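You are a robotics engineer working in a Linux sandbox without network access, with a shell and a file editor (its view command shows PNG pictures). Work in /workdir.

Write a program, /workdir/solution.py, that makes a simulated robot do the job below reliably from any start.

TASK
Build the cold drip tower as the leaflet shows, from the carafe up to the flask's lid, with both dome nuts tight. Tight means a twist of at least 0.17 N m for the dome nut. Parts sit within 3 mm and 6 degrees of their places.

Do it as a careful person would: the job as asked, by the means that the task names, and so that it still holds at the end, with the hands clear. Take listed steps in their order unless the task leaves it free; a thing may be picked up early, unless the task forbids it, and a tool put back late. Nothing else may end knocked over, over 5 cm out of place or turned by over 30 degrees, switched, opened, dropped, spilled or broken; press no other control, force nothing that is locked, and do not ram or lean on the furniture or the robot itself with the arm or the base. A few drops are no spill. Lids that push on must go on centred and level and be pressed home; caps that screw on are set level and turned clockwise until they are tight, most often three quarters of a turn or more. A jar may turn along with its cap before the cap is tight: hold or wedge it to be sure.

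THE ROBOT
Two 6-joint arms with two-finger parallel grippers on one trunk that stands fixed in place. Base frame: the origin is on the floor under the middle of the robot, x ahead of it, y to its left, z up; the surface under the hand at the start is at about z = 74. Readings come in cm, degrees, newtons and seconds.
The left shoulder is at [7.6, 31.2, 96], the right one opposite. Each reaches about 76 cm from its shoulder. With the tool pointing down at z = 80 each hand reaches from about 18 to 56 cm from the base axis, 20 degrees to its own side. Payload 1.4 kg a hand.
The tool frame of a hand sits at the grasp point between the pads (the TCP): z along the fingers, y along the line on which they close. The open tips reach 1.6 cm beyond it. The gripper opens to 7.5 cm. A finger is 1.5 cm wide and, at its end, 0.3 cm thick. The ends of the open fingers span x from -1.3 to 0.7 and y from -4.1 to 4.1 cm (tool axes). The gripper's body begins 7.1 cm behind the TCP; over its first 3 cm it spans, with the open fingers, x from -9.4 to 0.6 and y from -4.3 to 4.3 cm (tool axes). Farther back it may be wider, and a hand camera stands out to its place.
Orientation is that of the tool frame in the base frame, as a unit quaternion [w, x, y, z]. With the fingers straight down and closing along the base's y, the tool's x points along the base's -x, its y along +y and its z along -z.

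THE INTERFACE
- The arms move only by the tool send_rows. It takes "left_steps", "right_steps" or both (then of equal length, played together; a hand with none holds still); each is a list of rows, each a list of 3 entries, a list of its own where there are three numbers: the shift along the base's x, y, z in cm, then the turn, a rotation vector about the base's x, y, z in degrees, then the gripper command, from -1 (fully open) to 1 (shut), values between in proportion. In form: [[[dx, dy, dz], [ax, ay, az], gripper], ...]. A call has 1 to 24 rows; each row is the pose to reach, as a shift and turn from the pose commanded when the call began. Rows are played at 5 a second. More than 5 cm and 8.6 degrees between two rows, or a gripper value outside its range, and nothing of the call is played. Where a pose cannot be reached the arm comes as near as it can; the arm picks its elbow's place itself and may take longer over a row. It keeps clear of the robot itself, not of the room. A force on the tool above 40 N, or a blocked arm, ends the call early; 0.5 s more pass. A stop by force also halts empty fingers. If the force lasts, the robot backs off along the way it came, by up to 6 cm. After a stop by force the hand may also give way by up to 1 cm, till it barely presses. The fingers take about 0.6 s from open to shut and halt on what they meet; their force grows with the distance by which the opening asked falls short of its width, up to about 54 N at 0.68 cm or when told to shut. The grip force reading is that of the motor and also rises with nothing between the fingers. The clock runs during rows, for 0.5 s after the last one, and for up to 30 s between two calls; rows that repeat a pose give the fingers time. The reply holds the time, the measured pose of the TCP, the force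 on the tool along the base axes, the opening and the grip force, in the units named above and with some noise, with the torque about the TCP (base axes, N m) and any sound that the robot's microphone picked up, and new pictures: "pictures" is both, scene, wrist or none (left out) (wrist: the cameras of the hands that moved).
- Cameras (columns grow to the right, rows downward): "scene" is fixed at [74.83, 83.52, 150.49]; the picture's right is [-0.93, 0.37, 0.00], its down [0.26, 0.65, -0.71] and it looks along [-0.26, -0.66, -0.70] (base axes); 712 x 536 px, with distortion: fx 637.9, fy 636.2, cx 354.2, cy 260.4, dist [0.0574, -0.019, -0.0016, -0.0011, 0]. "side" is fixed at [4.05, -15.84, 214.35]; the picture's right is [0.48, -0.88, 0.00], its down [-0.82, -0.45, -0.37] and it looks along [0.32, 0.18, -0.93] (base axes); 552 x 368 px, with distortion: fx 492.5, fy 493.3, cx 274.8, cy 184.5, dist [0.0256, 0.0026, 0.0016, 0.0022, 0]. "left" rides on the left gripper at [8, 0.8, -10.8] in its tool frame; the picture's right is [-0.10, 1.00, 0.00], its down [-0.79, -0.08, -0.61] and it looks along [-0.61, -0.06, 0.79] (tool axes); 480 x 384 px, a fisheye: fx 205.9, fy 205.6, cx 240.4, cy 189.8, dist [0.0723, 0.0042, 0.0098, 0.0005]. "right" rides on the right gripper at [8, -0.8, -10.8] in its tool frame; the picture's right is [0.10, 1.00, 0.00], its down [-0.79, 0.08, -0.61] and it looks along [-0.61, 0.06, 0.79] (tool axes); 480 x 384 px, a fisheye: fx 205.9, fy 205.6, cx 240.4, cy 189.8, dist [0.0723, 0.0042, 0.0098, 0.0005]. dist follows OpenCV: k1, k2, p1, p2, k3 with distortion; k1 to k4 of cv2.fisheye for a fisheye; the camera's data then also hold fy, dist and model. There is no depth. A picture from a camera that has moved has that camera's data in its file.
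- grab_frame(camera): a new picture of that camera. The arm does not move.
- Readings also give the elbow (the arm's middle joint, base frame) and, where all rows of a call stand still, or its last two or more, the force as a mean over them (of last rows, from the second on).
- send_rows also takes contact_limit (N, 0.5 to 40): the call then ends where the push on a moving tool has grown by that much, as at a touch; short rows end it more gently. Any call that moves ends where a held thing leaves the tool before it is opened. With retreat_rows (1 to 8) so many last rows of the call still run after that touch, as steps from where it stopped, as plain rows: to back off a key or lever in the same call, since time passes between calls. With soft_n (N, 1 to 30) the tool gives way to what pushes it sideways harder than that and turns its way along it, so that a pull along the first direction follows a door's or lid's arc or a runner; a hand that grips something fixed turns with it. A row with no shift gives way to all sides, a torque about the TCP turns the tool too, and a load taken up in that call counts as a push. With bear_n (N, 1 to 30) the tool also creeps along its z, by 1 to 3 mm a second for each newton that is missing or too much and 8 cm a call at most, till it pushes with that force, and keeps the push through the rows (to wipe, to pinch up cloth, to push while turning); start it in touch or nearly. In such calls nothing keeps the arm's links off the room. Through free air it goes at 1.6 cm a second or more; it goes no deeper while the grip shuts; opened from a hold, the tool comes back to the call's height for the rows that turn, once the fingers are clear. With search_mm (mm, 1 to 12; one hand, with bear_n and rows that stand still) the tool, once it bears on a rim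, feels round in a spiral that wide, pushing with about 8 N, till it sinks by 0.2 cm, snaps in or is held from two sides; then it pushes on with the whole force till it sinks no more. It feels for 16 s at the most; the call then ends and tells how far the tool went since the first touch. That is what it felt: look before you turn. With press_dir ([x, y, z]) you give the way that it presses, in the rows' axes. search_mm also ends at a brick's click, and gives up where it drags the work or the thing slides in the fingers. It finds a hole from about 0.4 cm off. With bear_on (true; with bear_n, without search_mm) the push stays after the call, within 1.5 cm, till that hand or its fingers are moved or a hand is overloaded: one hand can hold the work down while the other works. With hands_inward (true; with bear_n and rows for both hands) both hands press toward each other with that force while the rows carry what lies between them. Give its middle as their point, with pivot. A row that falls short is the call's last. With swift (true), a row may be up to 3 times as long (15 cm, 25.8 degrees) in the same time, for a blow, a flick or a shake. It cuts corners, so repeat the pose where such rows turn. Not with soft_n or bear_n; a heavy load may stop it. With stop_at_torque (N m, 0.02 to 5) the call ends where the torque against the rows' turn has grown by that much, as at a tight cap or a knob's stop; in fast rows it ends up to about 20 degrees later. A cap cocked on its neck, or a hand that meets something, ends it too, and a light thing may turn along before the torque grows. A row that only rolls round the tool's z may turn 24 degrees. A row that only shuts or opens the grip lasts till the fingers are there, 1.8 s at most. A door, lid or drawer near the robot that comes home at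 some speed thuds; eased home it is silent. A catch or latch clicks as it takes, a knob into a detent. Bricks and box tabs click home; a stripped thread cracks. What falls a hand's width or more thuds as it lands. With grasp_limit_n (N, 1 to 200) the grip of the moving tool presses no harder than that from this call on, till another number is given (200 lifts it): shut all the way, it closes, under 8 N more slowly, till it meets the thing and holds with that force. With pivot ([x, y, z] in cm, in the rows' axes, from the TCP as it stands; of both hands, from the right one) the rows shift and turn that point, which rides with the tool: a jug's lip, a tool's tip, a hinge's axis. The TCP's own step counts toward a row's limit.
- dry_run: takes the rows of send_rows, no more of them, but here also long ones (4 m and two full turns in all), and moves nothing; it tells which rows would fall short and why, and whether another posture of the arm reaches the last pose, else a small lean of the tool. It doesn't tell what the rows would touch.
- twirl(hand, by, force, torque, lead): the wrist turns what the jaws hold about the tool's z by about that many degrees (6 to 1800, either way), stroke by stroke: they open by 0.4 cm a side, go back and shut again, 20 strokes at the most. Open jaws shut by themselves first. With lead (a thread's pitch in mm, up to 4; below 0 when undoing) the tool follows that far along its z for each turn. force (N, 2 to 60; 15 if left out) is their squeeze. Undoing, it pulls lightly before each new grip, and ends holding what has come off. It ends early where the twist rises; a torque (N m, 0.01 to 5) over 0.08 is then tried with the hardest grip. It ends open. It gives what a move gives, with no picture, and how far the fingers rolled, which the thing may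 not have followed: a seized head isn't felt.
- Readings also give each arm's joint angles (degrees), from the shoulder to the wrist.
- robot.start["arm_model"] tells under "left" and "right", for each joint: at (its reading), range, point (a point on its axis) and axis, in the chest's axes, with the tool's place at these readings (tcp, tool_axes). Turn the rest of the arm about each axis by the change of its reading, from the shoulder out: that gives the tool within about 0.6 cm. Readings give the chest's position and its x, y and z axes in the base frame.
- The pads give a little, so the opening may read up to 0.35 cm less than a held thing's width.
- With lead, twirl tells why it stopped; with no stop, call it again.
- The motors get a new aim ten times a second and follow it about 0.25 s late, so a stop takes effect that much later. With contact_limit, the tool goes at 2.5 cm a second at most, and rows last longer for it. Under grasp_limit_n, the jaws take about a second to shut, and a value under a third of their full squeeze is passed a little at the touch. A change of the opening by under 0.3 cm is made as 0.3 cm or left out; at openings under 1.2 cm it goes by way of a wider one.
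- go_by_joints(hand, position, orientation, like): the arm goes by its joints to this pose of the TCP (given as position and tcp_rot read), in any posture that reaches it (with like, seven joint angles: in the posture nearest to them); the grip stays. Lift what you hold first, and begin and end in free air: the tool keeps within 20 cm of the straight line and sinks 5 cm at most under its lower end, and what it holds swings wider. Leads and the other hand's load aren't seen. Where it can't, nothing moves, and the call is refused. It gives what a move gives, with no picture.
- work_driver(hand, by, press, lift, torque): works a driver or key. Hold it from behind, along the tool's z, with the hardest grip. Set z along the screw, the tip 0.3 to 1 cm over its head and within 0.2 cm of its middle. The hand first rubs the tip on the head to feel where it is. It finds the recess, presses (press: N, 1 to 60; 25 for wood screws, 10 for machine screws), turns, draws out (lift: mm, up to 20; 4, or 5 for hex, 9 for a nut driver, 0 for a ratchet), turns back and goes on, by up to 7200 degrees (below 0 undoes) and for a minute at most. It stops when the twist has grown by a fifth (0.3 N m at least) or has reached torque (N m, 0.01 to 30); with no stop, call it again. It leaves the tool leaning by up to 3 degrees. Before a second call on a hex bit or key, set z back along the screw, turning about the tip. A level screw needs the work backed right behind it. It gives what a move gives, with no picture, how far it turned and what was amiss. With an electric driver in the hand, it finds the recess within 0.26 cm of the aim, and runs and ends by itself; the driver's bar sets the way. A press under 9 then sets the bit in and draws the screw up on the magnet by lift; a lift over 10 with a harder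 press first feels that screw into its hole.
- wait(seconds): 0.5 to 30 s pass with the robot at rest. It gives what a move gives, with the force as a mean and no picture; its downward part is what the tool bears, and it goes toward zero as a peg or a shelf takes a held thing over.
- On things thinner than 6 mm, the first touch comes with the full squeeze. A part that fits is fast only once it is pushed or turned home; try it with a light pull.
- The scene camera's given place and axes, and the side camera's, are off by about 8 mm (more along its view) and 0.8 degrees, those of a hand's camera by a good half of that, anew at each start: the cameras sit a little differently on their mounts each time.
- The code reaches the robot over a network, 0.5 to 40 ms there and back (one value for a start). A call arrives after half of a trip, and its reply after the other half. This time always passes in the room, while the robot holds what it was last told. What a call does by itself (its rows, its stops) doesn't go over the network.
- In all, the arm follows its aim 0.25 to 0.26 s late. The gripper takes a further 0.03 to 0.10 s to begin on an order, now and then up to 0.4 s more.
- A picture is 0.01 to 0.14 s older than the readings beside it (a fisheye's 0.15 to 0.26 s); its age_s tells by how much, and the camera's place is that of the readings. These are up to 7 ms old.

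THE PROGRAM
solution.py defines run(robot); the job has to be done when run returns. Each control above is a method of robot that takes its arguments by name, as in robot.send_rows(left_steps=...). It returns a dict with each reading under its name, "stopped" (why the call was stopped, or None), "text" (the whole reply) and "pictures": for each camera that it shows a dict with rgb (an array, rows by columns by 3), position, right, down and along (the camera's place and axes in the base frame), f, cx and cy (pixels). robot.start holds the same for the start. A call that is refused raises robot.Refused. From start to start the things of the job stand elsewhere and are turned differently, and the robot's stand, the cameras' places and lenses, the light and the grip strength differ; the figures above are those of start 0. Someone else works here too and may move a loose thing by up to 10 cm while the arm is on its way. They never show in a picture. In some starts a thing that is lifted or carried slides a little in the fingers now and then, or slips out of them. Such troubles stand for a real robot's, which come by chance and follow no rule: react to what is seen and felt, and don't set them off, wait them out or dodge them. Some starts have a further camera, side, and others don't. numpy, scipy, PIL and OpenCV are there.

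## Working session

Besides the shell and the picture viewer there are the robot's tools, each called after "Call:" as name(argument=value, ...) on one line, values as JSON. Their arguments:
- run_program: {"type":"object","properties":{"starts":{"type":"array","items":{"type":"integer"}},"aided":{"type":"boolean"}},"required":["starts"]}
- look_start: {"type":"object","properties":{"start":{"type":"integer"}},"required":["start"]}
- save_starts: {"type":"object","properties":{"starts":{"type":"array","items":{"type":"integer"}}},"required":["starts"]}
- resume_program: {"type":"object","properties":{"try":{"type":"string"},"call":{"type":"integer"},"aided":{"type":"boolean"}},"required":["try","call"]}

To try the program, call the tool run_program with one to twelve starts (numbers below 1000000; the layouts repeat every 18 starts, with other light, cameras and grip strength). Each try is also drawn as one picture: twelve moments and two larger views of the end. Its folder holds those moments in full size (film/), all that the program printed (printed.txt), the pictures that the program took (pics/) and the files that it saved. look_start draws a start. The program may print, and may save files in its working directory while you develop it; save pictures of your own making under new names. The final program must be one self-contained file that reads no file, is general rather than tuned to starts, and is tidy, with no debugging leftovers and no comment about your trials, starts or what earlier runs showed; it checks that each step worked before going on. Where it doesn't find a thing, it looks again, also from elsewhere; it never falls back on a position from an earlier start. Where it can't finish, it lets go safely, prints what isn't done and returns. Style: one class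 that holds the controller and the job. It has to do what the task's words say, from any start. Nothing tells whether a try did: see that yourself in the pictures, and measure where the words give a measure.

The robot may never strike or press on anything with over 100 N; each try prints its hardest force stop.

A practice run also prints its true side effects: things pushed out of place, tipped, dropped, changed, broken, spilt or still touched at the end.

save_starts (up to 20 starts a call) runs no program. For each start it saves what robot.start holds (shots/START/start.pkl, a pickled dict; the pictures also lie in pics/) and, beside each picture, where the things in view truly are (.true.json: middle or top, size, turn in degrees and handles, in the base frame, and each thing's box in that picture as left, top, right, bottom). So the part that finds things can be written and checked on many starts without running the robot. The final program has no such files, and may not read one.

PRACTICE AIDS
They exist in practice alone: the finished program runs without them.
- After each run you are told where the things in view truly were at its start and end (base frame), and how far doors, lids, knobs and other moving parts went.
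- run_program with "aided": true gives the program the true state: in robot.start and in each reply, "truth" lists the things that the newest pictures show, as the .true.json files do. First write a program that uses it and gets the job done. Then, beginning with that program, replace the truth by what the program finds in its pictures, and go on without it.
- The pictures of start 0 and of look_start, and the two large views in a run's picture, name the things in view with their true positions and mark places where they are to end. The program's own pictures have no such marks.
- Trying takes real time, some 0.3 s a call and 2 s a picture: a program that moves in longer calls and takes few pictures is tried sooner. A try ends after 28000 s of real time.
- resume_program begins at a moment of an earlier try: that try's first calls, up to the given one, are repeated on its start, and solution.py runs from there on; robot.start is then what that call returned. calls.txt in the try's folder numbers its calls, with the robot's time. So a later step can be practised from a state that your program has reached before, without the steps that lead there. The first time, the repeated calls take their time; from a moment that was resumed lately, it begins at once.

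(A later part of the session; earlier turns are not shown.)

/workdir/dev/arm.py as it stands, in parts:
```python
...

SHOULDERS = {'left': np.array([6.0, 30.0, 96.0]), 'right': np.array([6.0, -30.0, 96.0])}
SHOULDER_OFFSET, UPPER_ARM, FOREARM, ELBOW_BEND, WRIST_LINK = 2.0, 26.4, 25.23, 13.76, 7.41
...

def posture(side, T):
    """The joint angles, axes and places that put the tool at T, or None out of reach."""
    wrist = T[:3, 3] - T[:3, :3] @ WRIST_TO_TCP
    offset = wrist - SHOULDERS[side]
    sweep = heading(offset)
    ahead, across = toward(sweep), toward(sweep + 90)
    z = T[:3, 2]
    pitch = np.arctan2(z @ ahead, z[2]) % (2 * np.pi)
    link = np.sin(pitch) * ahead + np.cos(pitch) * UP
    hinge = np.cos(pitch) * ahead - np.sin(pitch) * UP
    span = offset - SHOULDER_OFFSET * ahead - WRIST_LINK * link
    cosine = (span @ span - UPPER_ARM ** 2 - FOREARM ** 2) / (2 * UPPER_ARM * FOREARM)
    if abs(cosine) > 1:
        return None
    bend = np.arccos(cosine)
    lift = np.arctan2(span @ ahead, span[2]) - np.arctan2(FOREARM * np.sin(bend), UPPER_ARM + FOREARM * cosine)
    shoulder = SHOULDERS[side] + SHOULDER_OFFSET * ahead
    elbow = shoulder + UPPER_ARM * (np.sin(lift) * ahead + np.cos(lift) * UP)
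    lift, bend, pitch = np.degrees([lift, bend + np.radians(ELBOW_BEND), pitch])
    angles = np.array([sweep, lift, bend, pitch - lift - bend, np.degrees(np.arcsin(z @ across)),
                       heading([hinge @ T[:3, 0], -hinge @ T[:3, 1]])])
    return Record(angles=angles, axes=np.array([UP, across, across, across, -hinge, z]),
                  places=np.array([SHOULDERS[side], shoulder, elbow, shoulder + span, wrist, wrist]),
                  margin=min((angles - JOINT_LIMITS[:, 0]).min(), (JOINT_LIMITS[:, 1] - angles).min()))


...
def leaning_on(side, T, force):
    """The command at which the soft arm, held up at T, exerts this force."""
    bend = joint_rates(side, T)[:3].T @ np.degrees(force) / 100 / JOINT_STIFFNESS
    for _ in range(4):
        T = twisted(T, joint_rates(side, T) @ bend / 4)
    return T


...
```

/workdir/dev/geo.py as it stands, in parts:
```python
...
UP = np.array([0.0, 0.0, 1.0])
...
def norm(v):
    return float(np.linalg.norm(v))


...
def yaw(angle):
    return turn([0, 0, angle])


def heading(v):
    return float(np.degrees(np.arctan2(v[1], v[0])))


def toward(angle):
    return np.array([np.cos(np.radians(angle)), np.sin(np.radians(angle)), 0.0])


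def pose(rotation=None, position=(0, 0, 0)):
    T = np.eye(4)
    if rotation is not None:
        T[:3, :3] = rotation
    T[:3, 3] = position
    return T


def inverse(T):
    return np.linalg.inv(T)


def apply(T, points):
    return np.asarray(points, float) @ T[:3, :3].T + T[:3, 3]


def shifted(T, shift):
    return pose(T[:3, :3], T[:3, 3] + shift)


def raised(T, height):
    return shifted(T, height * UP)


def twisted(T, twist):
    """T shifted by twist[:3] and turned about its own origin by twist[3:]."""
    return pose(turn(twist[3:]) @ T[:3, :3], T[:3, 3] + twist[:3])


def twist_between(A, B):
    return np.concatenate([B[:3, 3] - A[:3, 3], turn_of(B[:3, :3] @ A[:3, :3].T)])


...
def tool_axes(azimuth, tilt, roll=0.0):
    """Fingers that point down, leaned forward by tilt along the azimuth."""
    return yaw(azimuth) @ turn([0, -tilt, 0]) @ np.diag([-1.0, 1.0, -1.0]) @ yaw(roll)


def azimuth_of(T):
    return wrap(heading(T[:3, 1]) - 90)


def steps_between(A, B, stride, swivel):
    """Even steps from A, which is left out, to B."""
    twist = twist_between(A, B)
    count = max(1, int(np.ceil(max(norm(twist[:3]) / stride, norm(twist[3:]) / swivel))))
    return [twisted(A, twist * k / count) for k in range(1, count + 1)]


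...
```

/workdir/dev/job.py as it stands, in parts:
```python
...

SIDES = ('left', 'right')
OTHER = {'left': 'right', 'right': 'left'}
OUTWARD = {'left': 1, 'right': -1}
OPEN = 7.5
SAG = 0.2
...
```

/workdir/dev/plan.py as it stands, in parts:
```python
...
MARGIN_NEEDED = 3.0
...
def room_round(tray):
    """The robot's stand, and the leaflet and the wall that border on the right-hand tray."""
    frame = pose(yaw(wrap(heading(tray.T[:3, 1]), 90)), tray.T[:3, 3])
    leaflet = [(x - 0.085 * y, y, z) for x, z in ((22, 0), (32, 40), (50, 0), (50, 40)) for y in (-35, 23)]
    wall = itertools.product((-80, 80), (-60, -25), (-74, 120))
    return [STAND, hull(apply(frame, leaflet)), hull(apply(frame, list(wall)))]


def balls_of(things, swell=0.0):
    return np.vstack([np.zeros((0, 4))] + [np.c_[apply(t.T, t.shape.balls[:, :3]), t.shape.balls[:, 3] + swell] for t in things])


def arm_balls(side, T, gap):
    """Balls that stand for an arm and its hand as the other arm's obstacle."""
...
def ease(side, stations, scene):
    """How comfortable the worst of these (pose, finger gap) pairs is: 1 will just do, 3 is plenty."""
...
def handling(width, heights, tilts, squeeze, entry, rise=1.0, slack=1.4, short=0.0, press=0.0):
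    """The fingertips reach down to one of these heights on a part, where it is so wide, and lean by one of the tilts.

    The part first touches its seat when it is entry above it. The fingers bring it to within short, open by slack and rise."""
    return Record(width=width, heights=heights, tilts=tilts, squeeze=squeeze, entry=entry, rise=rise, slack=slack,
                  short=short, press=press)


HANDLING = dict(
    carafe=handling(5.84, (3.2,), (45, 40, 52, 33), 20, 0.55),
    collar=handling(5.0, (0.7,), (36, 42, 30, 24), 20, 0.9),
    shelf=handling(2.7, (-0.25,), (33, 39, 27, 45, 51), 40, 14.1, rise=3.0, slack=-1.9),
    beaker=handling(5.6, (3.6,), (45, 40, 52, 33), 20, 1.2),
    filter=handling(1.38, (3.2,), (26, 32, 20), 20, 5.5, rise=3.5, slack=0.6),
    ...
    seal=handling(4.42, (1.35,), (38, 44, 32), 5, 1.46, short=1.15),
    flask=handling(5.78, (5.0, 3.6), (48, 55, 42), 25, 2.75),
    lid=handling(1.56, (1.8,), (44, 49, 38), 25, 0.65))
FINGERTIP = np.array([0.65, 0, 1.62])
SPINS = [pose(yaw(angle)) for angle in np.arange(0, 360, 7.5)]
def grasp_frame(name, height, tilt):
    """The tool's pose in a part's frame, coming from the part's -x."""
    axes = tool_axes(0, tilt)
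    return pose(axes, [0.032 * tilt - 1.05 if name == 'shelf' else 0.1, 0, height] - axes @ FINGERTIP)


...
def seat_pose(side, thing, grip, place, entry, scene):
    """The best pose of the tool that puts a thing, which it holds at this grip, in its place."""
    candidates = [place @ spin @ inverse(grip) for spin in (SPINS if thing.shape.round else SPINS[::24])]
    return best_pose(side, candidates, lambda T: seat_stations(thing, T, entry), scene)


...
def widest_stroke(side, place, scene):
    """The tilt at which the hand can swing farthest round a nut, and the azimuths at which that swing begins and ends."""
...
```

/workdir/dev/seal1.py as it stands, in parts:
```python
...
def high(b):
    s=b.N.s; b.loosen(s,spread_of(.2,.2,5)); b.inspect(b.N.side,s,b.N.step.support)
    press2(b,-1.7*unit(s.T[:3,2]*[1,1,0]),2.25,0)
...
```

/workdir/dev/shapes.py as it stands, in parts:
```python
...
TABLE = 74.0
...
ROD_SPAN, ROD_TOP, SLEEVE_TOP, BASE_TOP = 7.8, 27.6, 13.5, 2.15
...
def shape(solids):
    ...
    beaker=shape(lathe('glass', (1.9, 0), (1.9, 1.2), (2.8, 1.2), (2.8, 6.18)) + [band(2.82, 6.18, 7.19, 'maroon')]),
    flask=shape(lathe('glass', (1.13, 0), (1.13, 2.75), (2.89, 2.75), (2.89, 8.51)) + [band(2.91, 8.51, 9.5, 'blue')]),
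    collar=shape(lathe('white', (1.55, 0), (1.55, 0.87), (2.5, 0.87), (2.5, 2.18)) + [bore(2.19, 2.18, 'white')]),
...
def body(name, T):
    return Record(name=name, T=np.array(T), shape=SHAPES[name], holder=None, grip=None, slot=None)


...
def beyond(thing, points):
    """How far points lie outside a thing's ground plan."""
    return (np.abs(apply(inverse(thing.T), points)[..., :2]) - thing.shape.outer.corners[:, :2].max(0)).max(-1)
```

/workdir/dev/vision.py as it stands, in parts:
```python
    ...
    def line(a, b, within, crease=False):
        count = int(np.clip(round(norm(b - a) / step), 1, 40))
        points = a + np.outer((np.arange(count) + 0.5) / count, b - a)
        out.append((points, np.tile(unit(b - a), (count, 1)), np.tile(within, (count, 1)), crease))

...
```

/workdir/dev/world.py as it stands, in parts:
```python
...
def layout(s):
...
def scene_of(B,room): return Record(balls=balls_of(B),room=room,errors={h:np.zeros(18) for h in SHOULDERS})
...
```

View /workdir/v/s.png

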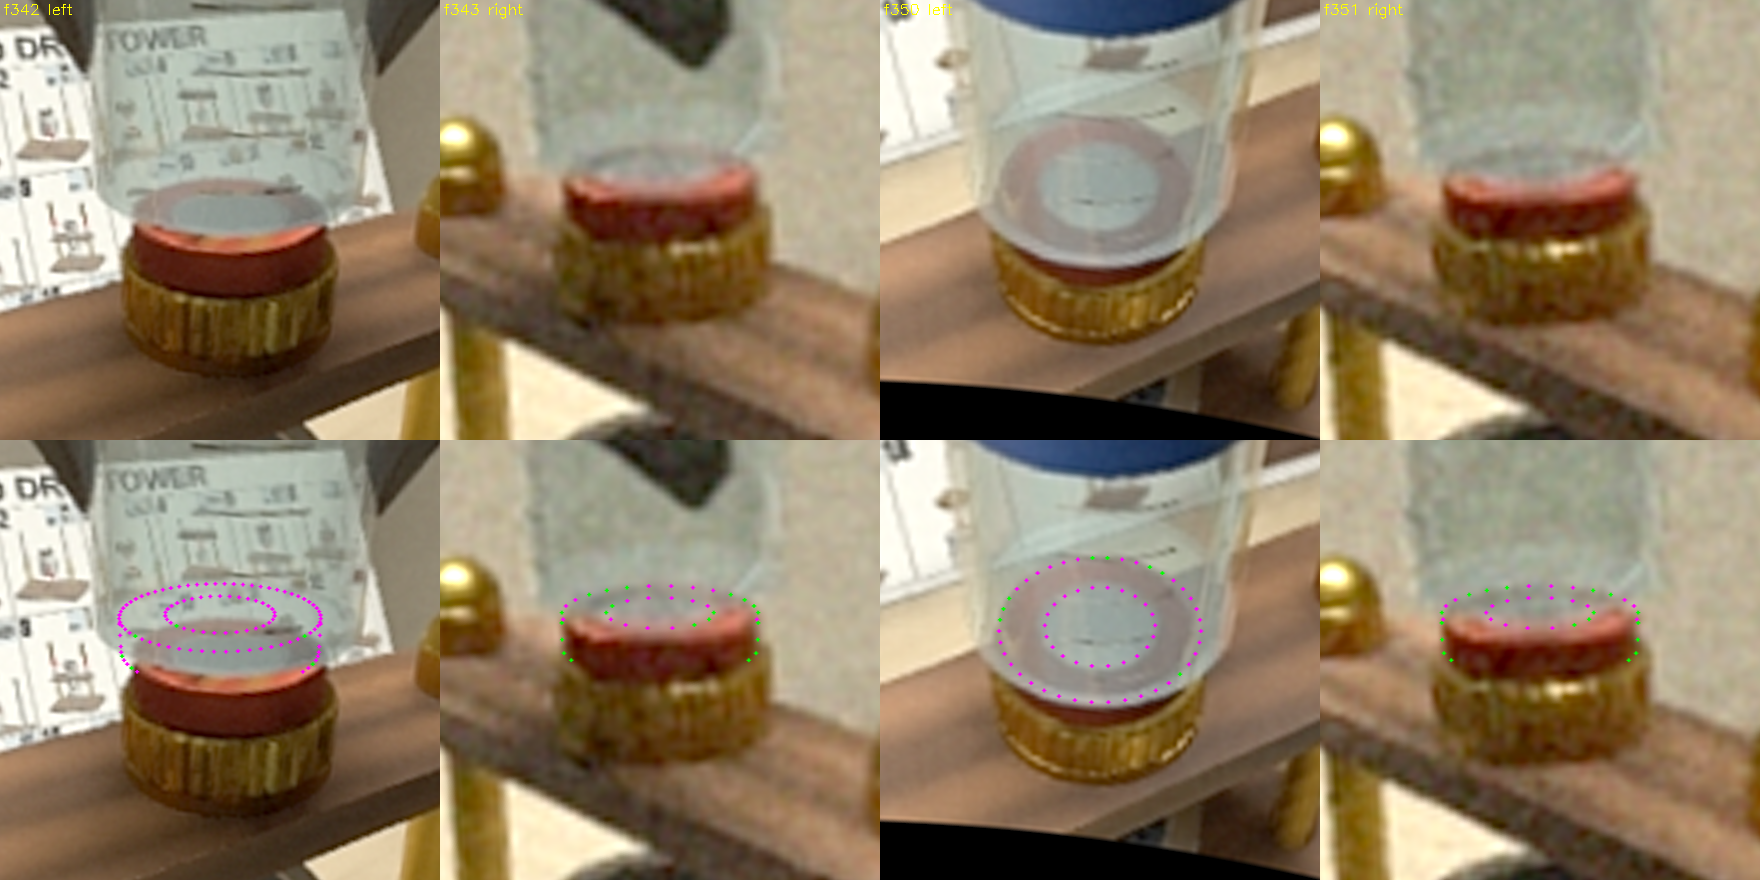

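```bash
cd /workdir
cd dev && cp job.py job_v3.py && cp plan.py plan_v3.py && python3 - <<'EOF'
import re
s=open('shapes.py').read()
s=s.replace("(1.13, 0), (1.13, 2.75), (2.89, 2.75), (2.89, 8.51)","(1.13, 0), (1.13, 1.85), (2.89, 2.75), (2.89, 8.51)")
open('shapes.py','w').write(s)
p=open('plan.py').read()
p=p.replace("flask=handling(5.78, (5.0, 3.6), (48, 55, 42), 25, 2.75),","flask=handling(5.78, (5.0, 3.6), (48, 55, 42), 35, 1.9, press=10),")
p=p.replace("lid=handling(1.56, (1.8,), (44, 49, 38), 25, 0.65))","lid=handling(1.56, (1.8,), (44, 49, 38), 35, 0.65, press=5))")
p=p.replace("FINGERTIP = np.array([0.65, 0, 1.62])","""
# The leaflet: each part, what it sits on, on which rod, and how high.
LEAFLET = (('carafe', 'base', 0, BASE_TOP - 0.55), ('collar', 'carafe', 0, 7.69), ('shelf', 'base', 0, SLEEVE_TOP),
           ('beaker', 'shelf', 0, 0.0), ('filter', 'beaker', 0, 1.68), ('dish', 'beaker', 0, 6.54),
           ('spacer', 'base', 1, SLEEVE_TOP + 1.2), ('spacer', 'base', -1, SLEEVE_TOP + 1.2), ('shelf', 'base', 0, SLEEVE_TOP + 11.7),
           ('nut', 'base', 1, SLEEVE_TOP + 12.9), ('nut', 'base', -1, SLEEVE_TOP + 12.9), ('valve', 'shelf', 0, -0.97),
           ('seal', 'valve', 0, 2.6), ('flask', 'seal', 0, 0.3), ('lid', 'flask', 0, 8.85))
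HARDEST_PRESS = 28.0
FINGERTIP = np.array([0.65, 0, 1.62])""")
p+='''

def pressing_pose(side, point, gap, force, scene):
    """The best pose of the tool in which its fingertips can bear down on a point with this force."""
    bearing = heading(point - SHOULDERS[side])
    poses = [pose(yaw(bearing + swerve), point) @ grasp_frame('seal', 0, tilt) for tilt in range(24, 56, 5) for swerve in (0, 15, -15)]

    def merit(T):
        comfort = ease(side, [(T, gap), (raised(T, 2.5), gap)], scene)
        joints = comfort > 0 and posture(side, leaning_on(side, T, -force * UP))
        return min(comfort, joints.margin / (2 * MARGIN_NEEDED), 1.5) if joints else -9.0

    T = max(poses, key=merit)
    return merit(T), T


def next_step(tower):
    """The leaflet's step that follows on this much of the tower."""
    name, on, rod, height = LEAFLET[len(tower) - 1]
    entry = ROD_TOP - height if on == 'base' and name != 'carafe' else HANDLING[name].entry
    return Record(name=name, support=[thing for thing in tower if thing.name == on][-1],
                  offset=np.array([rod * ROD_SPAN, 0, height]), entry=entry)


def place_of(step):
    return pose(yaw(heading(step.support.T[:3, 0])), apply(step.support.T, step.offset))


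def site_eases(site, parts, scene_of):
    """How comfortable each step of the leaflet is with the base at this site."""
    tower = [body('base', site)]
    while len(tower) <= len(LEAFLET):
        step = next_step(tower)
        thing = next(part for part in parts if part.name == step.name)
        parts = [part for part in parts if part is not thing]
        side, how = min(SHOULDERS, key=lambda side: norm(thing.T[:3, 3] - SHOULDERS[side])), HANDLING[thing.name]
        scene, place, best = scene_of(balls_of(tower + parts)), place_of(step), -9.0
        for tilt, spin in itertools.product(how.tilts, SPINS[:1] if thing.shape.round else SPINS[:24:3]):
            if best < 1.5:
                grip = inverse(spin @ grasp_frame(thing.name, how.heights[0], tilt))
                best = max(best, seat_pose(side, thing, grip, place, step.entry, scene)[0])
        if thing.name == 'nut':
            stroke = widest_stroke(side, place, scene)
            best = min(best, (stroke.first - stroke.last) / 70 if stroke else -1)
        if thing.name == 'seal':
            best = min(best, pressing_pose(side, place[:3, 3] + thing.shape.height * UP, 3.0, HARDEST_PRESS, scene)[0])
        yield best
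        tower.append(body(thing.name, place))
'''
open('plan.py','w').write(p)
EOF
cat > site1.py <<'EOF'
from world import *
def sc(room): return lambda balls: Record(balls=balls,room=room,errors={h:np.zeros(18) for h in SHOULDERS})
if __name__=='__main__':
  print('      ',' '.join(n[:4].rjust(4) for n,*_ in LEAFLET))
  for s in range(18):
    B,tr=layout(s); room=room_round(tr[1]); base=[b for b in B if b.name=='base'][0]; t=time.time()
    e=list(site_eases(base.T,[b for b in B if b is not base],sc(room)))
    print('%2d'%s,' '.join('%4.1f'%x for x in e),'| %4.1f'%min(e),base.T[:2,3],'%.0f'%heading(base.T[:3,0]),'%.1fs'%(time.time()-t))
EOF
python3 site1.py
```

```text
       cara coll shel beak filt dish spac spac shel  nut  nut valv seal flas  lid
 0  1.0  1.4  0.7  1.1  0.4  1.4 -9.0  1.2  0.7 -9.0 -9.0 -9.0  1.5  3.0  3.0 | -9.0 [52.6 10.1] -18 0.9s
 1  1.0  1.3  2.7  1.1  1.1  1.3  1.2  1.2  2.6  1.4  1.7  2.3  1.5  3.0  3.0 |  1.0 [44.9  5.9] -33 1.6s
 2  1.2  2.1  2.1  1.9  1.6  1.8  1.2  1.2  2.9  2.0 -9.0  2.8  1.5  3.0  3.0 | -9.0 [38.2  8. ] -140 1.2s
 3  0.3 -0.1 -0.8  0.3 -9.0 -9.0 -9.0  1.2 -9.0 -9.0 -9.0 -9.0 -9.0 -9.0 -9.0 | -9.0 [62.8  3.7] 0 0.3s
 4  1.2  2.0  2.3  1.8  1.5  1.6  1.2  1.2  2.3  0.8  1.9  2.3  1.5  3.0  3.0 |  0.8 [43.   4.6] 84 1.2s
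 5  1.2  2.0  2.2  1.8  1.5  1.6  1.2  1.2  2.8  1.9 -9.0  2.2  1.5  3.0  3.0 | -9.0 [38.7 12.9] -148 1.1s
 6  1.2  2.0 -0.6  1.8  1.5  1.6  1.2 -0.1  2.7  1.6 -9.0 -9.0  1.5  3.0  3.0 | -9.0 [50.1 11.4] -142 0.8s
 7  0.2 -0.1 -9.0  0.3 -9.0  1.3 -9.0 -9.0 -9.0 -9.0 -9.0 -9.0 -9.0 -9.0 -9.0 | -9.0 [62.3  8.3] 147 0.2s
 8  1.3  2.2  2.3  2.0  1.7  1.7  1.2  1.2  2.8  1.9 -9.0  2.1  1.5  3.0  3.0 | -9.0 [46.7  6.1] -109 1.0s
 9  1.3  2.2  0.3  2.1  1.7  1.7  1.2  1.2  2.8  1.9 -9.0  2.7  1.5  3.0  3.0 | -9.0 [38.5 12.9] -113 1.1s
10  1.1  1.5  2.3  1.3  1.5  1.3  1.2  0.7  2.7  1.6 -9.0  2.4  1.5  3.0  3.0 | -9.0 [46.7 10.6] 175 1.3s
11  1.2  1.8  2.3  1.6  1.4  1.4  1.2  1.2  2.5 -9.0  1.9  2.2  1.5  3.0 -9.0 | -9.0 [49.3  2. ] 13 1.2s
12  1.3  2.2  2.1  2.1  1.7  1.7  1.2  1.2  2.9  2.0  0.4  2.8  1.5  3.0  3.0 |  0.4 [39.5  4.7] -124 1.3s
13  1.2  2.0  0.3  1.8  1.5  1.7 -9.0  1.2  1.4 -9.0  1.1 -9.0  1.5  3.0  3.0 | -9.0 [50.9 12.1] 92 0.7s
14  1.0  1.3  2.6  1.1  1.5  1.3  1.2  1.2  2.8  1.7  1.6  2.4  1.5  3.0  3.0 |  1.0 [35.1 12.2] 151 1.8s
15  1.1  1.6  2.6  1.4  1.8  1.3  1.2  1.2  2.6  1.9  1.1  2.3  1.5  3.0  3.0 |  1.1 [36.7 11.9] 177 1.7s
16  1.0  1.5  2.9  1.3  1.5  1.3  1.2  1.2  2.9  1.6  1.7  2.3  1.5  3.0  3.0 |  1.0 [39.9  7.9] 133 1.9s
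17  1.2  2.0 -0.6  1.8 -9.0 -9.0 -0.4  1.2  2.7 -9.0  1.7 -9.0 -9.0 -9.0 -9.0 | -9.0 [58.4 -4. ] 32 0.7s
```

```bash
cd /workdir/dev && cat > site2.py <<'EOF'
from site1 import *
from multiprocessing import Pool
HANDLING['nut'].tilts=(36,42,30,48)
B,tr=layout(4); room=[STAND]
parts=[b for b in B if b.name!='base']
for b in parts: b.T[1,3]*=3
def f(a):
    x,y,w=a; e=list(site_eases(pose(yaw(w),[x,y,74]),parts,sc(room))); k=int(np.argmin(np.array(e)+[0.3*(n in('carafe','spacer')) for n,*_ in LEAFLET]))
    return '%4.1f%s'%(e[k],LEAFLET[k][0][:3])
if __name__=='__main__':
  with Pool(2) as P:
    for w in (90,55,20,-15,-50):
        print('yaw',w,'  y=',(-4,0,4,8,12))
        for x in (32,36,40,44,48):
            print(' x',x,' '.join(P.map(f,[(x,y,w) for y in (-4,0,4,8,12)])))
EOF
OMP_NUM_THREADS=1 python3 site2.py
cat > top.py <<'EOF'
from site1 import *
def draw(s,extra=(),k=4.2,B=None,tr=None):
    if B is None: B,tr=layout(s)
    im=np.full((int(70*k),int(120*k),3),255,np.uint8)
    def px(p): p=np.asarray(p); return np.stack([(62-p[...,1])*k,(82-p[...,0])*k],-1).round().astype(np.int32)
    for g in range(-50,61,10): cv2.line(im,tuple(px([10,g])),tuple(px([82,g])),(235,235,235) if g else (180,180,180))
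    for g in range(20,81,10): cv2.line(im,tuple(px([g,-60])),tuple(px([g,62])),(235,235,235) if g!=40 else (180,180,180))
    for b,c in [(t,(0,160,0)) for t in tr]+[(b,(0,0,200) if b.name=='base' else (90,60,0)) for b in B]+[(b,(200,0,200)) for b in extra]:
        cv2.polylines(im,[cv2.convexHull(px(apply(b.T,b.shape.outer.corners)))],True,c,1,cv2.LINE_AA)
    cv2.putText(im,str(s),(4,16),0,.6,(0,0,0)); return im
if __name__=='__main__':
    ims=[draw(s,k=3.3) for s in range(18)]; ims+=[ims[0]*0+255]*2
    cv2.imwrite('/workdir/v/s.png',np.vstack([np.hstack(ims[i:i+4]) for i in range(0,20,4)]))
EOF
python3 top.py
```

```text
yaw 90   y= (-4, 0, 4, 8, 12)
 x 32 -0.1car -0.1car -0.1car -0.1car -0.1car
 x 36 -0.2car -0.2car -0.2car -0.2car -0.2car
 x 40  1.1car  1.2car  1.3nut  0.9nut -9.0nut
 x 44  1.3fil  1.3nut  0.9nut  0.6nut -9.0nut
 x 48 -9.0lid -9.0lid  0.8nut -9.0nut -9.0nut
yaw 55   y= (-4, 0, 4, 8, 12)
 x 32  0.9car  0.9car  0.9car  1.0she  0.3she
 x 36  1.2spa  1.2spa  1.3nut  1.0nut  0.2nut
 x 40  1.2spa  1.4nut  1.0nut  0.3she -9.0nut
 x 44  1.3nut  1.0nut  0.4nut -9.0nut -9.0nut
 x 48 -9.0lid -9.0lid -9.0nut -9.0nut -9.0nut
yaw 20   y= (-4, 0, 4, 8, 12)
 x 32  1.2spa  1.2spa  1.2spa  1.4nut  1.0nut
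 x 36  1.2spa  1.2spa  1.4nut  1.1nut  0.7nut
 x 40  1.2spa  1.4nut  1.1nut  0.6nut -9.0nut
 x 44  1.3nut  1.0nut  0.6nut -9.0nut -9.0nut
 x 48 -9.0lid -9.0lid -9.0nut -9.0nut -9.0nut
yaw -15   y= (-4, 0, 4, 8, 12)
 x 32  1.3dis  1.3dis  1.3dis  1.3dis  1.3dis
 x 36  1.3dis  1.3dis  1.3dis  1.3dis  1.3nut
 x 40  1.3dis  1.3dis  1.3dis  1.2nut  1.1nut
 x 44  1.2fil  1.2fil  1.1nut  1.0nut -9.0nut
 x 48 -9.0lid -9.0lid  0.9nut -9.0nut -9.0nut
yaw -50   y= (-4, 0, 4, 8, 12)
 x 32  1.1bea  1.1bea  1.2bea  1.2bea  0.8car
 x 36  1.1bea  1.1bea  1.2bea  1.3bea  1.3dis
 x 40  1.1fil  1.2bea  1.3bea  1.3bea  1.3dis
 x 44  0.8fil  1.2fil  1.3bea  1.3dis  1.1nut
 x 48 -9.0lid -9.0lid  1.2fil  1.2fil -9.0nut
```

View /workdir/v/s.png

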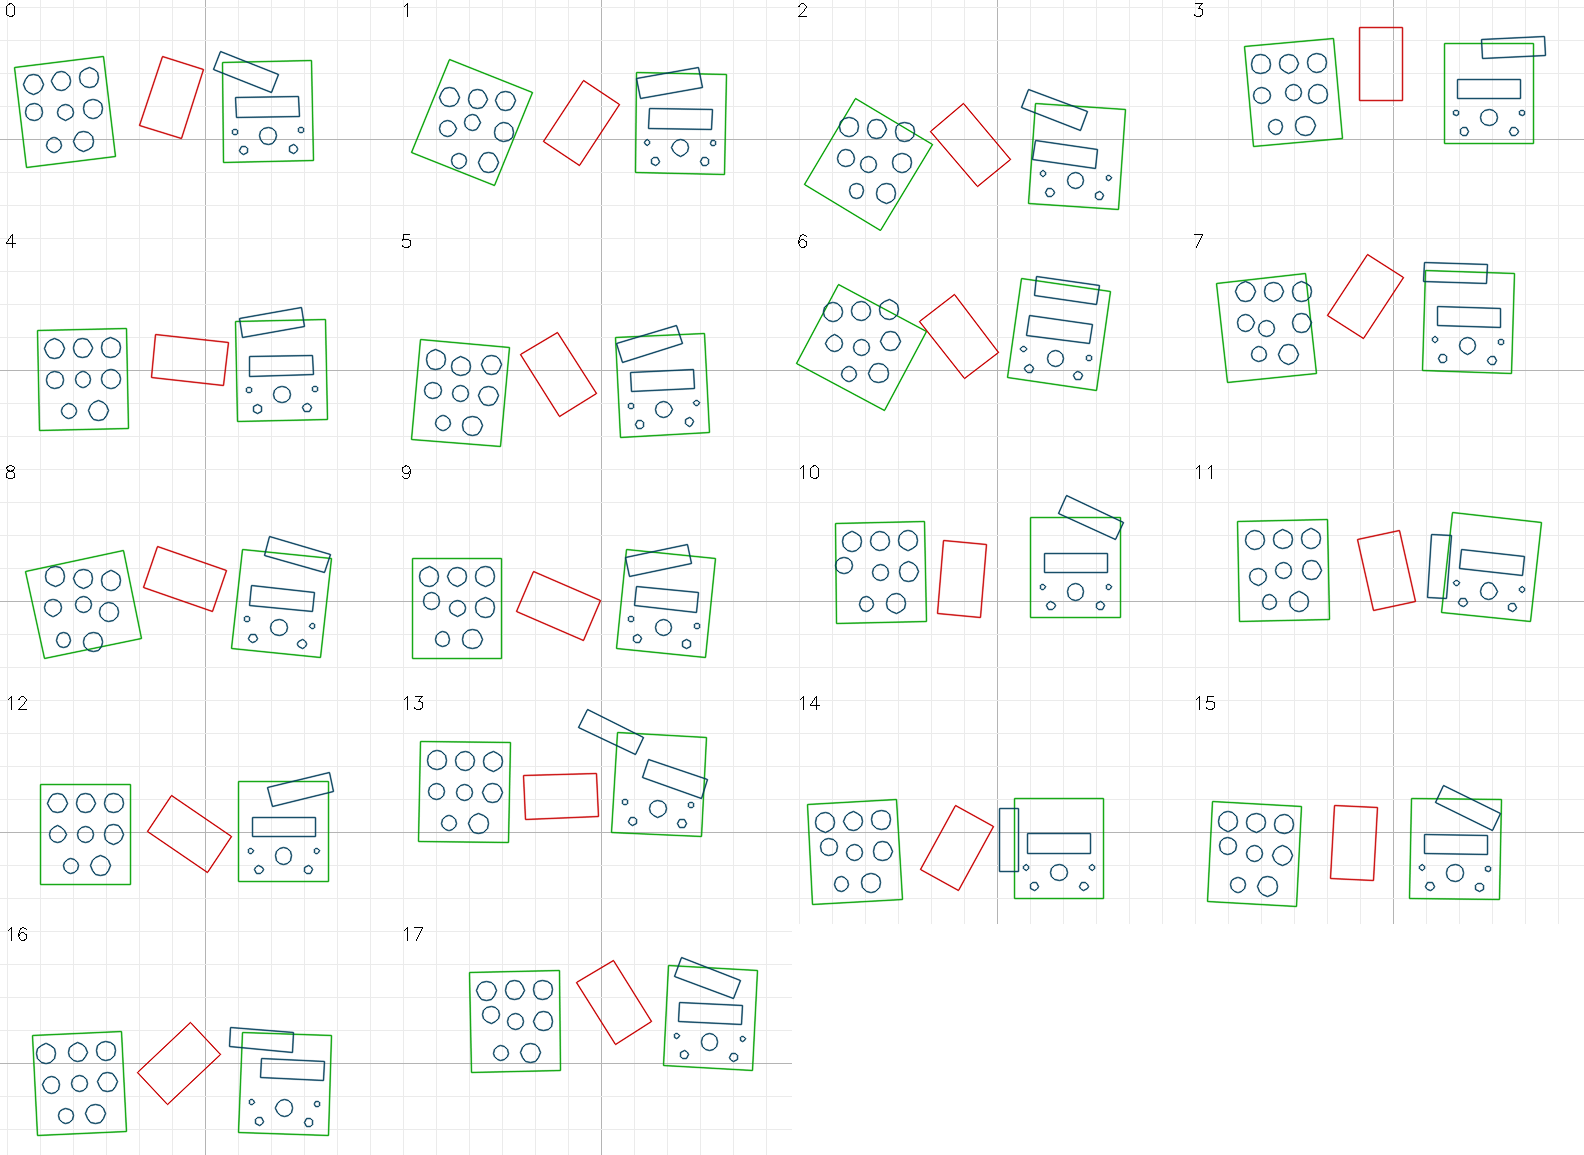

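```bash
cd /workdir/dev && python3 - <<'EOF'
p=open('plan.py').read()
a=p.index('def site_eases')
p=p[:a]+'''def nut_sides(place, scene):
    """How comfortably each hand that can do so at all turns a nut at this place."""
    strokes = {side: widest_stroke(side, place, scene) for side in SHOULDERS}
    return {side: (stroke.first - stroke.last) / 80 for side, stroke in strokes.items() if stroke}


def site_eases(site, parts, scene_of):
    """How comfortable each step of the leaflet is with the base at this site."""
    tower = [body('base', site)]
    while len(tower) <= len(LEAFLET):
        step = next_step(tower)
        thing = next(part for part in parts if part.name == step.name)
        parts = [part for part in parts if part is not thing]
        scene, place, how = scene_of(balls_of(tower + parts)), place_of(step), HANDLING[thing.name]
        side, limit, best = nearer_side(thing.T[:3, 3]), 1.5, -9.0
        if thing.name == 'nut':
            side, limit = max(nut_sides(place, scene).items(), key=lambda pair: pair[1], default=(side, -1.0))
        if thing.name == 'seal':
            limit = pressing_pose(side, place[:3, 3] + thing.shape.height * UP, 3.0, HARDEST_PRESS, scene)[0]
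        for tilt, spin in itertools.product(how.tilts[:3], SPINS[:1] if thing.shape.round else SPINS[:24:3]):
            if best < limit:
                grip = inverse(spin @ grasp_frame(thing.name, how.heights[0], tilt))
                best = max(best, seat_pose(side, thing, grip, place, step.entry, scene)[0])
        yield min(best, limit)
        tower.append(body(thing.name, place))


def sites_for(base, obstacles):
    """Places for the base that keep clear of these things all the way there, the handiest first."""
    points = balls_of(obstacles)[:, :3]
    loose = balls_of([thing for thing in obstacles if thing.name != 'tray'])[:, :3]
    sites = []
    for x, y, angle in itertools.product(range(34, 46, 2), range(-6, 15, 2), range(-60, 61, 15)):
        site = pose(yaw(angle) @ base.T[:3, :3], [x, y, TABLE])
        gap = beyond(body('base', site), points).min()
        if gap > 1.5 and all(beyond(body('base', T), loose).min() > 1.0 for T in steps_between(base.T, site, 4, 15)):
            along = abs(site[0, 0])
            sites.append((np.hypot(x - 41 + 3 * along, (y - 2) / 2) + abs(angle) / 12 + 3 * along ** 4 - min(gap, 5), site))
    return [site for _, site in sorted(sites, key=lambda pair: pair[0])]


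def rod_pose(side, site, hold):
    """The tool's pose on a rod of the base at this site."""
    foot = apply(site, [hold.rod * ROD_SPAN, 0, 0])
    return pose(yaw(heading(foot - SHOULDERS[side]) + hold.swerve), foot) @ pose(tool_axes(0, hold.tilt), [0.4, 0, hold.height])


def backed(T, distance):
    return shifted(T, -distance * toward(azimuth_of(T)))


def plan_carry(base, site, scene):
    """How both hands can hold the rods to carry the base to this site, or None."""
    sites = [base.T, raised(twisted(base.T, twist_between(base.T, site) / 2), CARRY_HEIGHT), site]

    def comfort(side, hold, other=None):
        worst = 3.0
        for k, T in enumerate(sites):
            tool, balls = rod_pose(side, T, hold), [scene.balls, balls_of([body('base', T)])]
            balls += [arm_balls(OTHER[side], rod_pose(OTHER[side], T, other), ROD_OPENING)] if other else []
            stations = [(tool, ROD_OPENING)] + [(backed(tool, 4), ROD_OPENING)] * (k != 1)
            worst = min(worst, ease(side, stations, Record(**{**vars(scene), 'balls': np.vstack(balls)})))
            joints = worst > 0 and posture(side, leaning_on(side, raised(tool, CARRY_HEIGHT), BASE_WEIGHT / 2 * UP))
            if not joints:
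                return -9.0
            worst = min(worst, joints.margin / MARGIN_NEEDED)
        return worst - hold.height / 25 - abs(hold.swerve) / 100

    best = 0.0, None
    for rod in (1, -1):
        options = {}
        for side, sign in OUTWARD.items():
            holds = [Record(rod=rod * sign, height=height, tilt=tilt, swerve=swerve)
                     for height, tilt, swerve in itertools.product((11, 17, 22), (56, 64, 72, 80), (0, 20, -20, 40, -40))]
            options[side] = sorted(((comfort(side, hold), hold) for hold in holds), key=lambda pair: -pair[0])[:12]
        for (a, left), (b, right) in itertools.product(*options.values()):
            if min(a, b) > best[0]:
                score = min(comfort('left', left, right), comfort('right', right, left))
                best = max(best, (score, dict(left=left, right=right)), key=lambda pair: pair[0])
    return best[1]
'''
p=p.replace("HARDEST_PRESS = 28.0\n","HARDEST_PRESS, BASE_WEIGHT, CARRY_HEIGHT, ROD_OPENING = 28.0, 12.7, 2.0, 5.5\n")
open('plan.py','w').write(p)
s=open('arm.py').read()
s=s.replace("SHOULDERS = {","SIDES = ('left', 'right')\nOTHER = {'left': 'right', 'right': 'left'}\nOUTWARD = {'left': 1, 'right': -1}\nSHOULDERS = {",1)
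s=s.replace("def posture(side, T):",'''def nearer_side(point):
    return min(SIDES, key=lambda side: norm(point - SHOULDERS[side]))


def posture(side, T):''',1)
open('arm.py','w').write(s)
EOF
cat > site3.py <<'EOF'
from site1 import *
from multiprocessing import Pool
def f(s):
    B,tr=layout(s); room=room_round(tr[1]); base=[b for b in B if b.name=='base'][0]; t=time.time(); parts=[b for b in B if b is not base]
    e=list(site_eases(base.T,parts,sc(room))); out='%2d '%s+' '.join('%4.1f'%x for x in e)+f' | {min(e):4.1f} {base.T[:2,3]} {heading(base.T[:3,0]):.0f}'
    if min(e)<.95:
        S=sites_for(base,parts+tr)
        for k,site in enumerate(S[:8]):
            e=list(site_eases(site,parts,sc(room)))
            if min(e)<.95: continue
            c=plan_carry(base,site,sc(room)(balls_of(parts)))
            out+='\n-> '+' '.join('%4.1f'%x for x in e)+f' | {min(e):4.1f} {site[:2,3]} {heading(site[:3,0]):.0f} #{k}/{len(S)} '+(' '.join(str(list(vars(h).values())) for h in c.values()) if c else 'NO CARRY')
            if c: break
    return out+' %.0fs'%(time.time()-t)
if __name__=='__main__':
    print('  ',' '.join(n[:4].rjust(4) for n,*_ in LEAFLET))
    with Pool(2) as P: print('\n'.join(P.map(f,range(18),1)))
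EOF
OMP_NUM_THREADS=1 python3 site3.py
```

```text
   cara coll shel beak filt dish spac spac shel  nut  nut valv seal flas  lid
 0  1.0  1.4 -9.0  1.1  0.4  1.4 -9.0  1.2 -9.0 -9.0  1.8 -9.0  1.5  1.5  1.5 | -9.0 [52.6 10.1] -18
->  1.0  1.5  1.5  1.3  1.5  1.3  1.2  1.2  1.5  1.6  1.8  1.5  1.5  1.5  1.5 |  1.0 [38. 10.] -18 #0/223 [-1, 22, 64, 0] [1, 22, 64, 20] 5s
 1  1.0  1.3  1.5  1.1  1.1  1.3  1.2  1.2  1.5  1.2  1.8  1.5  1.5  1.5  1.5 |  1.0 [44.9  5.9] -33 2s
 2  1.2  1.5  0.3  1.5  1.5  1.5  1.2  1.2  1.5  1.8  1.6  1.5  1.5  1.5  1.5 |  0.3 [38.2  8. ] -140
->  1.2  1.5  1.5  1.5  1.5  1.5  1.2  1.2  1.5  1.8  1.5  1.5  1.5  1.5  1.5 |  1.2 [38.  6.] -155 #3/213 [-1, 17, 80, 0] [1, 22, 64, 0] 10s
 3  0.3 -0.1 -9.0  0.3 -9.0 -9.0 -9.0 -9.0 -9.0 -9.0  1.2 -9.0 -9.0 -9.0 -9.0 | -9.0 [62.8  3.7] 0
->  1.1  1.5  1.5  1.5  1.5  1.3  1.2  1.2  1.5  1.5  1.8  1.5  1.5  1.5  1.5 |  1.1 [38.  2.] 0 #0/251 [1, 22, 80, -20] [-1, 17, 80, 20] 4s
 4  1.2  1.5  1.5  1.5  1.5  1.5  1.2  1.2  1.5  1.8  1.6  1.5  1.5  1.5  1.5 |  1.2 [43.   4.6] 84 2s
 5  1.2  1.5  0.3  1.5  1.5  1.5  1.2 -0.0  1.5  1.8  1.6  1.5  1.5  1.5  1.5 | -0.0 [38.7 12.9] -148
->  1.2  1.5  1.5  1.5  1.5  1.5  1.2  1.2  1.5  1.8  1.6  1.5  1.5  1.5  1.5 |  1.2 [38.  8.] -148 #1/213 [-1, 22, 64, 0] [1, 17, 80, 0] 7s
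 6  1.2  1.5 -0.7  1.5  1.5  1.5  1.2 -9.0 -9.0  1.8  1.1 -9.0  1.5  1.5  1.5 | -9.0 [50.1 11.4] -142
->  1.2  1.5  1.2  1.5  1.5  1.5  1.2  1.2  1.5  1.8  1.8  1.5  1.5  1.5  1.5 |  1.2 [36.  8.] -142 #0/158 [-1, 22, 64, 0] [1, 17, 80, 20] 5s
 7  0.2 -0.1 -9.0  0.3 -9.0  1.3 -9.0 -9.0 -9.0  1.4 -9.0 -9.0 -9.0 -9.0 -9.0 | -9.0 [62.3  8.3] 147
->  1.0  1.3  1.5  1.1  1.4  1.3  1.2  1.2  1.5  1.8  1.5  1.5  1.5  1.5  1.5 |  1.0 [38.  8.] 147 #0/288 [1, 22, 64, 0] [-1, 17, 80, 0] 4s
 8  1.3  1.5  0.3  1.5  1.5  1.5  1.2 -0.1  1.5  1.6  1.6  1.5  1.5  1.5  1.5 | -0.1 [46.7  6.1] -109
->  1.2  1.5  1.5  1.5  1.5  1.5  1.2  1.2  1.5  1.8  1.8  1.5  1.5  1.5  1.5 |  1.2 [40.  6.] -109 #0/130 [-1, 22, 64, 0] [1, 22, 64, 0] 5s
 9  1.3  1.5 -0.0  1.5  1.5  1.5  1.2 -0.1  1.5  1.8  1.8  1.5  1.5  1.5  1.5 | -0.1 [38.5 12.9] -113 16s
10  1.1  1.5 -0.1  1.3  1.5  1.3  1.2 -0.1 -9.0  1.8  0.9  1.5  1.5  1.5  1.5 | -9.0 [46.7 10.6] 175
->  1.1  1.5  1.5  1.5  1.5  1.4  1.2  1.2  1.5  1.8  1.2  1.5  1.5  1.5  1.5 |  1.1 [38.  2.] 175 #0/216 [1, 22, 64, 0] [-1, 17, 80, 20] 5s
11  1.2  1.5  0.3  1.5  1.4  1.4 -0.4  1.2  1.5 -9.0  1.6  1.5  1.5  1.5 -9.0 | -9.0 [49.3  2. ] 13
->  1.2  1.5  1.5  1.5  1.5  1.4  1.2  1.2  1.5  1.5  1.8  1.5  1.5  1.5  1.5 |  1.2 [38.  2.] 13 #0/213 [1, 22, 64, 0] [-1, 17, 80, 20] 5s
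12  1.3  1.5  0.3  1.5  1.5  1.5  1.2  1.2  1.5  1.8  1.8  1.5  1.5  1.5  1.5 |  0.3 [39.5  4.7] -124
->  1.2  1.5  1.5  1.5  1.5  1.5  1.2  1.2  1.5  1.8  1.8  1.5  1.5  1.5  1.5 |  1.2 [40.  6.] -109 #1/212 [-1, 22, 64, 0] [1, 17, 80, 0] 7s
13  1.2  1.5 -0.6  1.5  1.5  1.5 -9.0  1.2 -9.0  1.6  1.1 -9.0  1.5  1.5  1.5 | -9.0 [50.9 12.1] 92 15s
14  1.0  1.3  1.5  1.1  1.5  1.3  1.2  1.2  1.5  1.8  1.6  1.5  1.5  1.5  1.5 |  1.0 [35.1 12.2] 151 2s
15  1.1  1.5  1.5  1.4  1.5  1.3  1.2  1.2  1.5  1.8  1.6  1.5  1.5  1.5  1.5 |  1.1 [36.7 11.9] 177 2s
16  1.0  1.5  1.5  1.3  1.5  1.3  1.2  1.2  1.5  1.8  1.5  1.5  1.5  1.5  1.5 |  1.0 [39.9  7.9] 133 2s
17  1.2  1.5 -0.7  1.5 -9.0 -9.0 -0.4  1.2 -9.0 -9.0  1.5 -9.0 -9.0 -9.0 -9.0 | -9.0 [58.4 -4. ] 32
->  1.3  1.5  1.5  1.5  1.5  1.5  1.2  1.2  1.5  1.5  1.8  1.5  1.5  1.5  1.5 |  1.2 [38. -6.] 32 #0/201 [1, 17, 80, 0] [-1, 22, 72, 0] 4s
```

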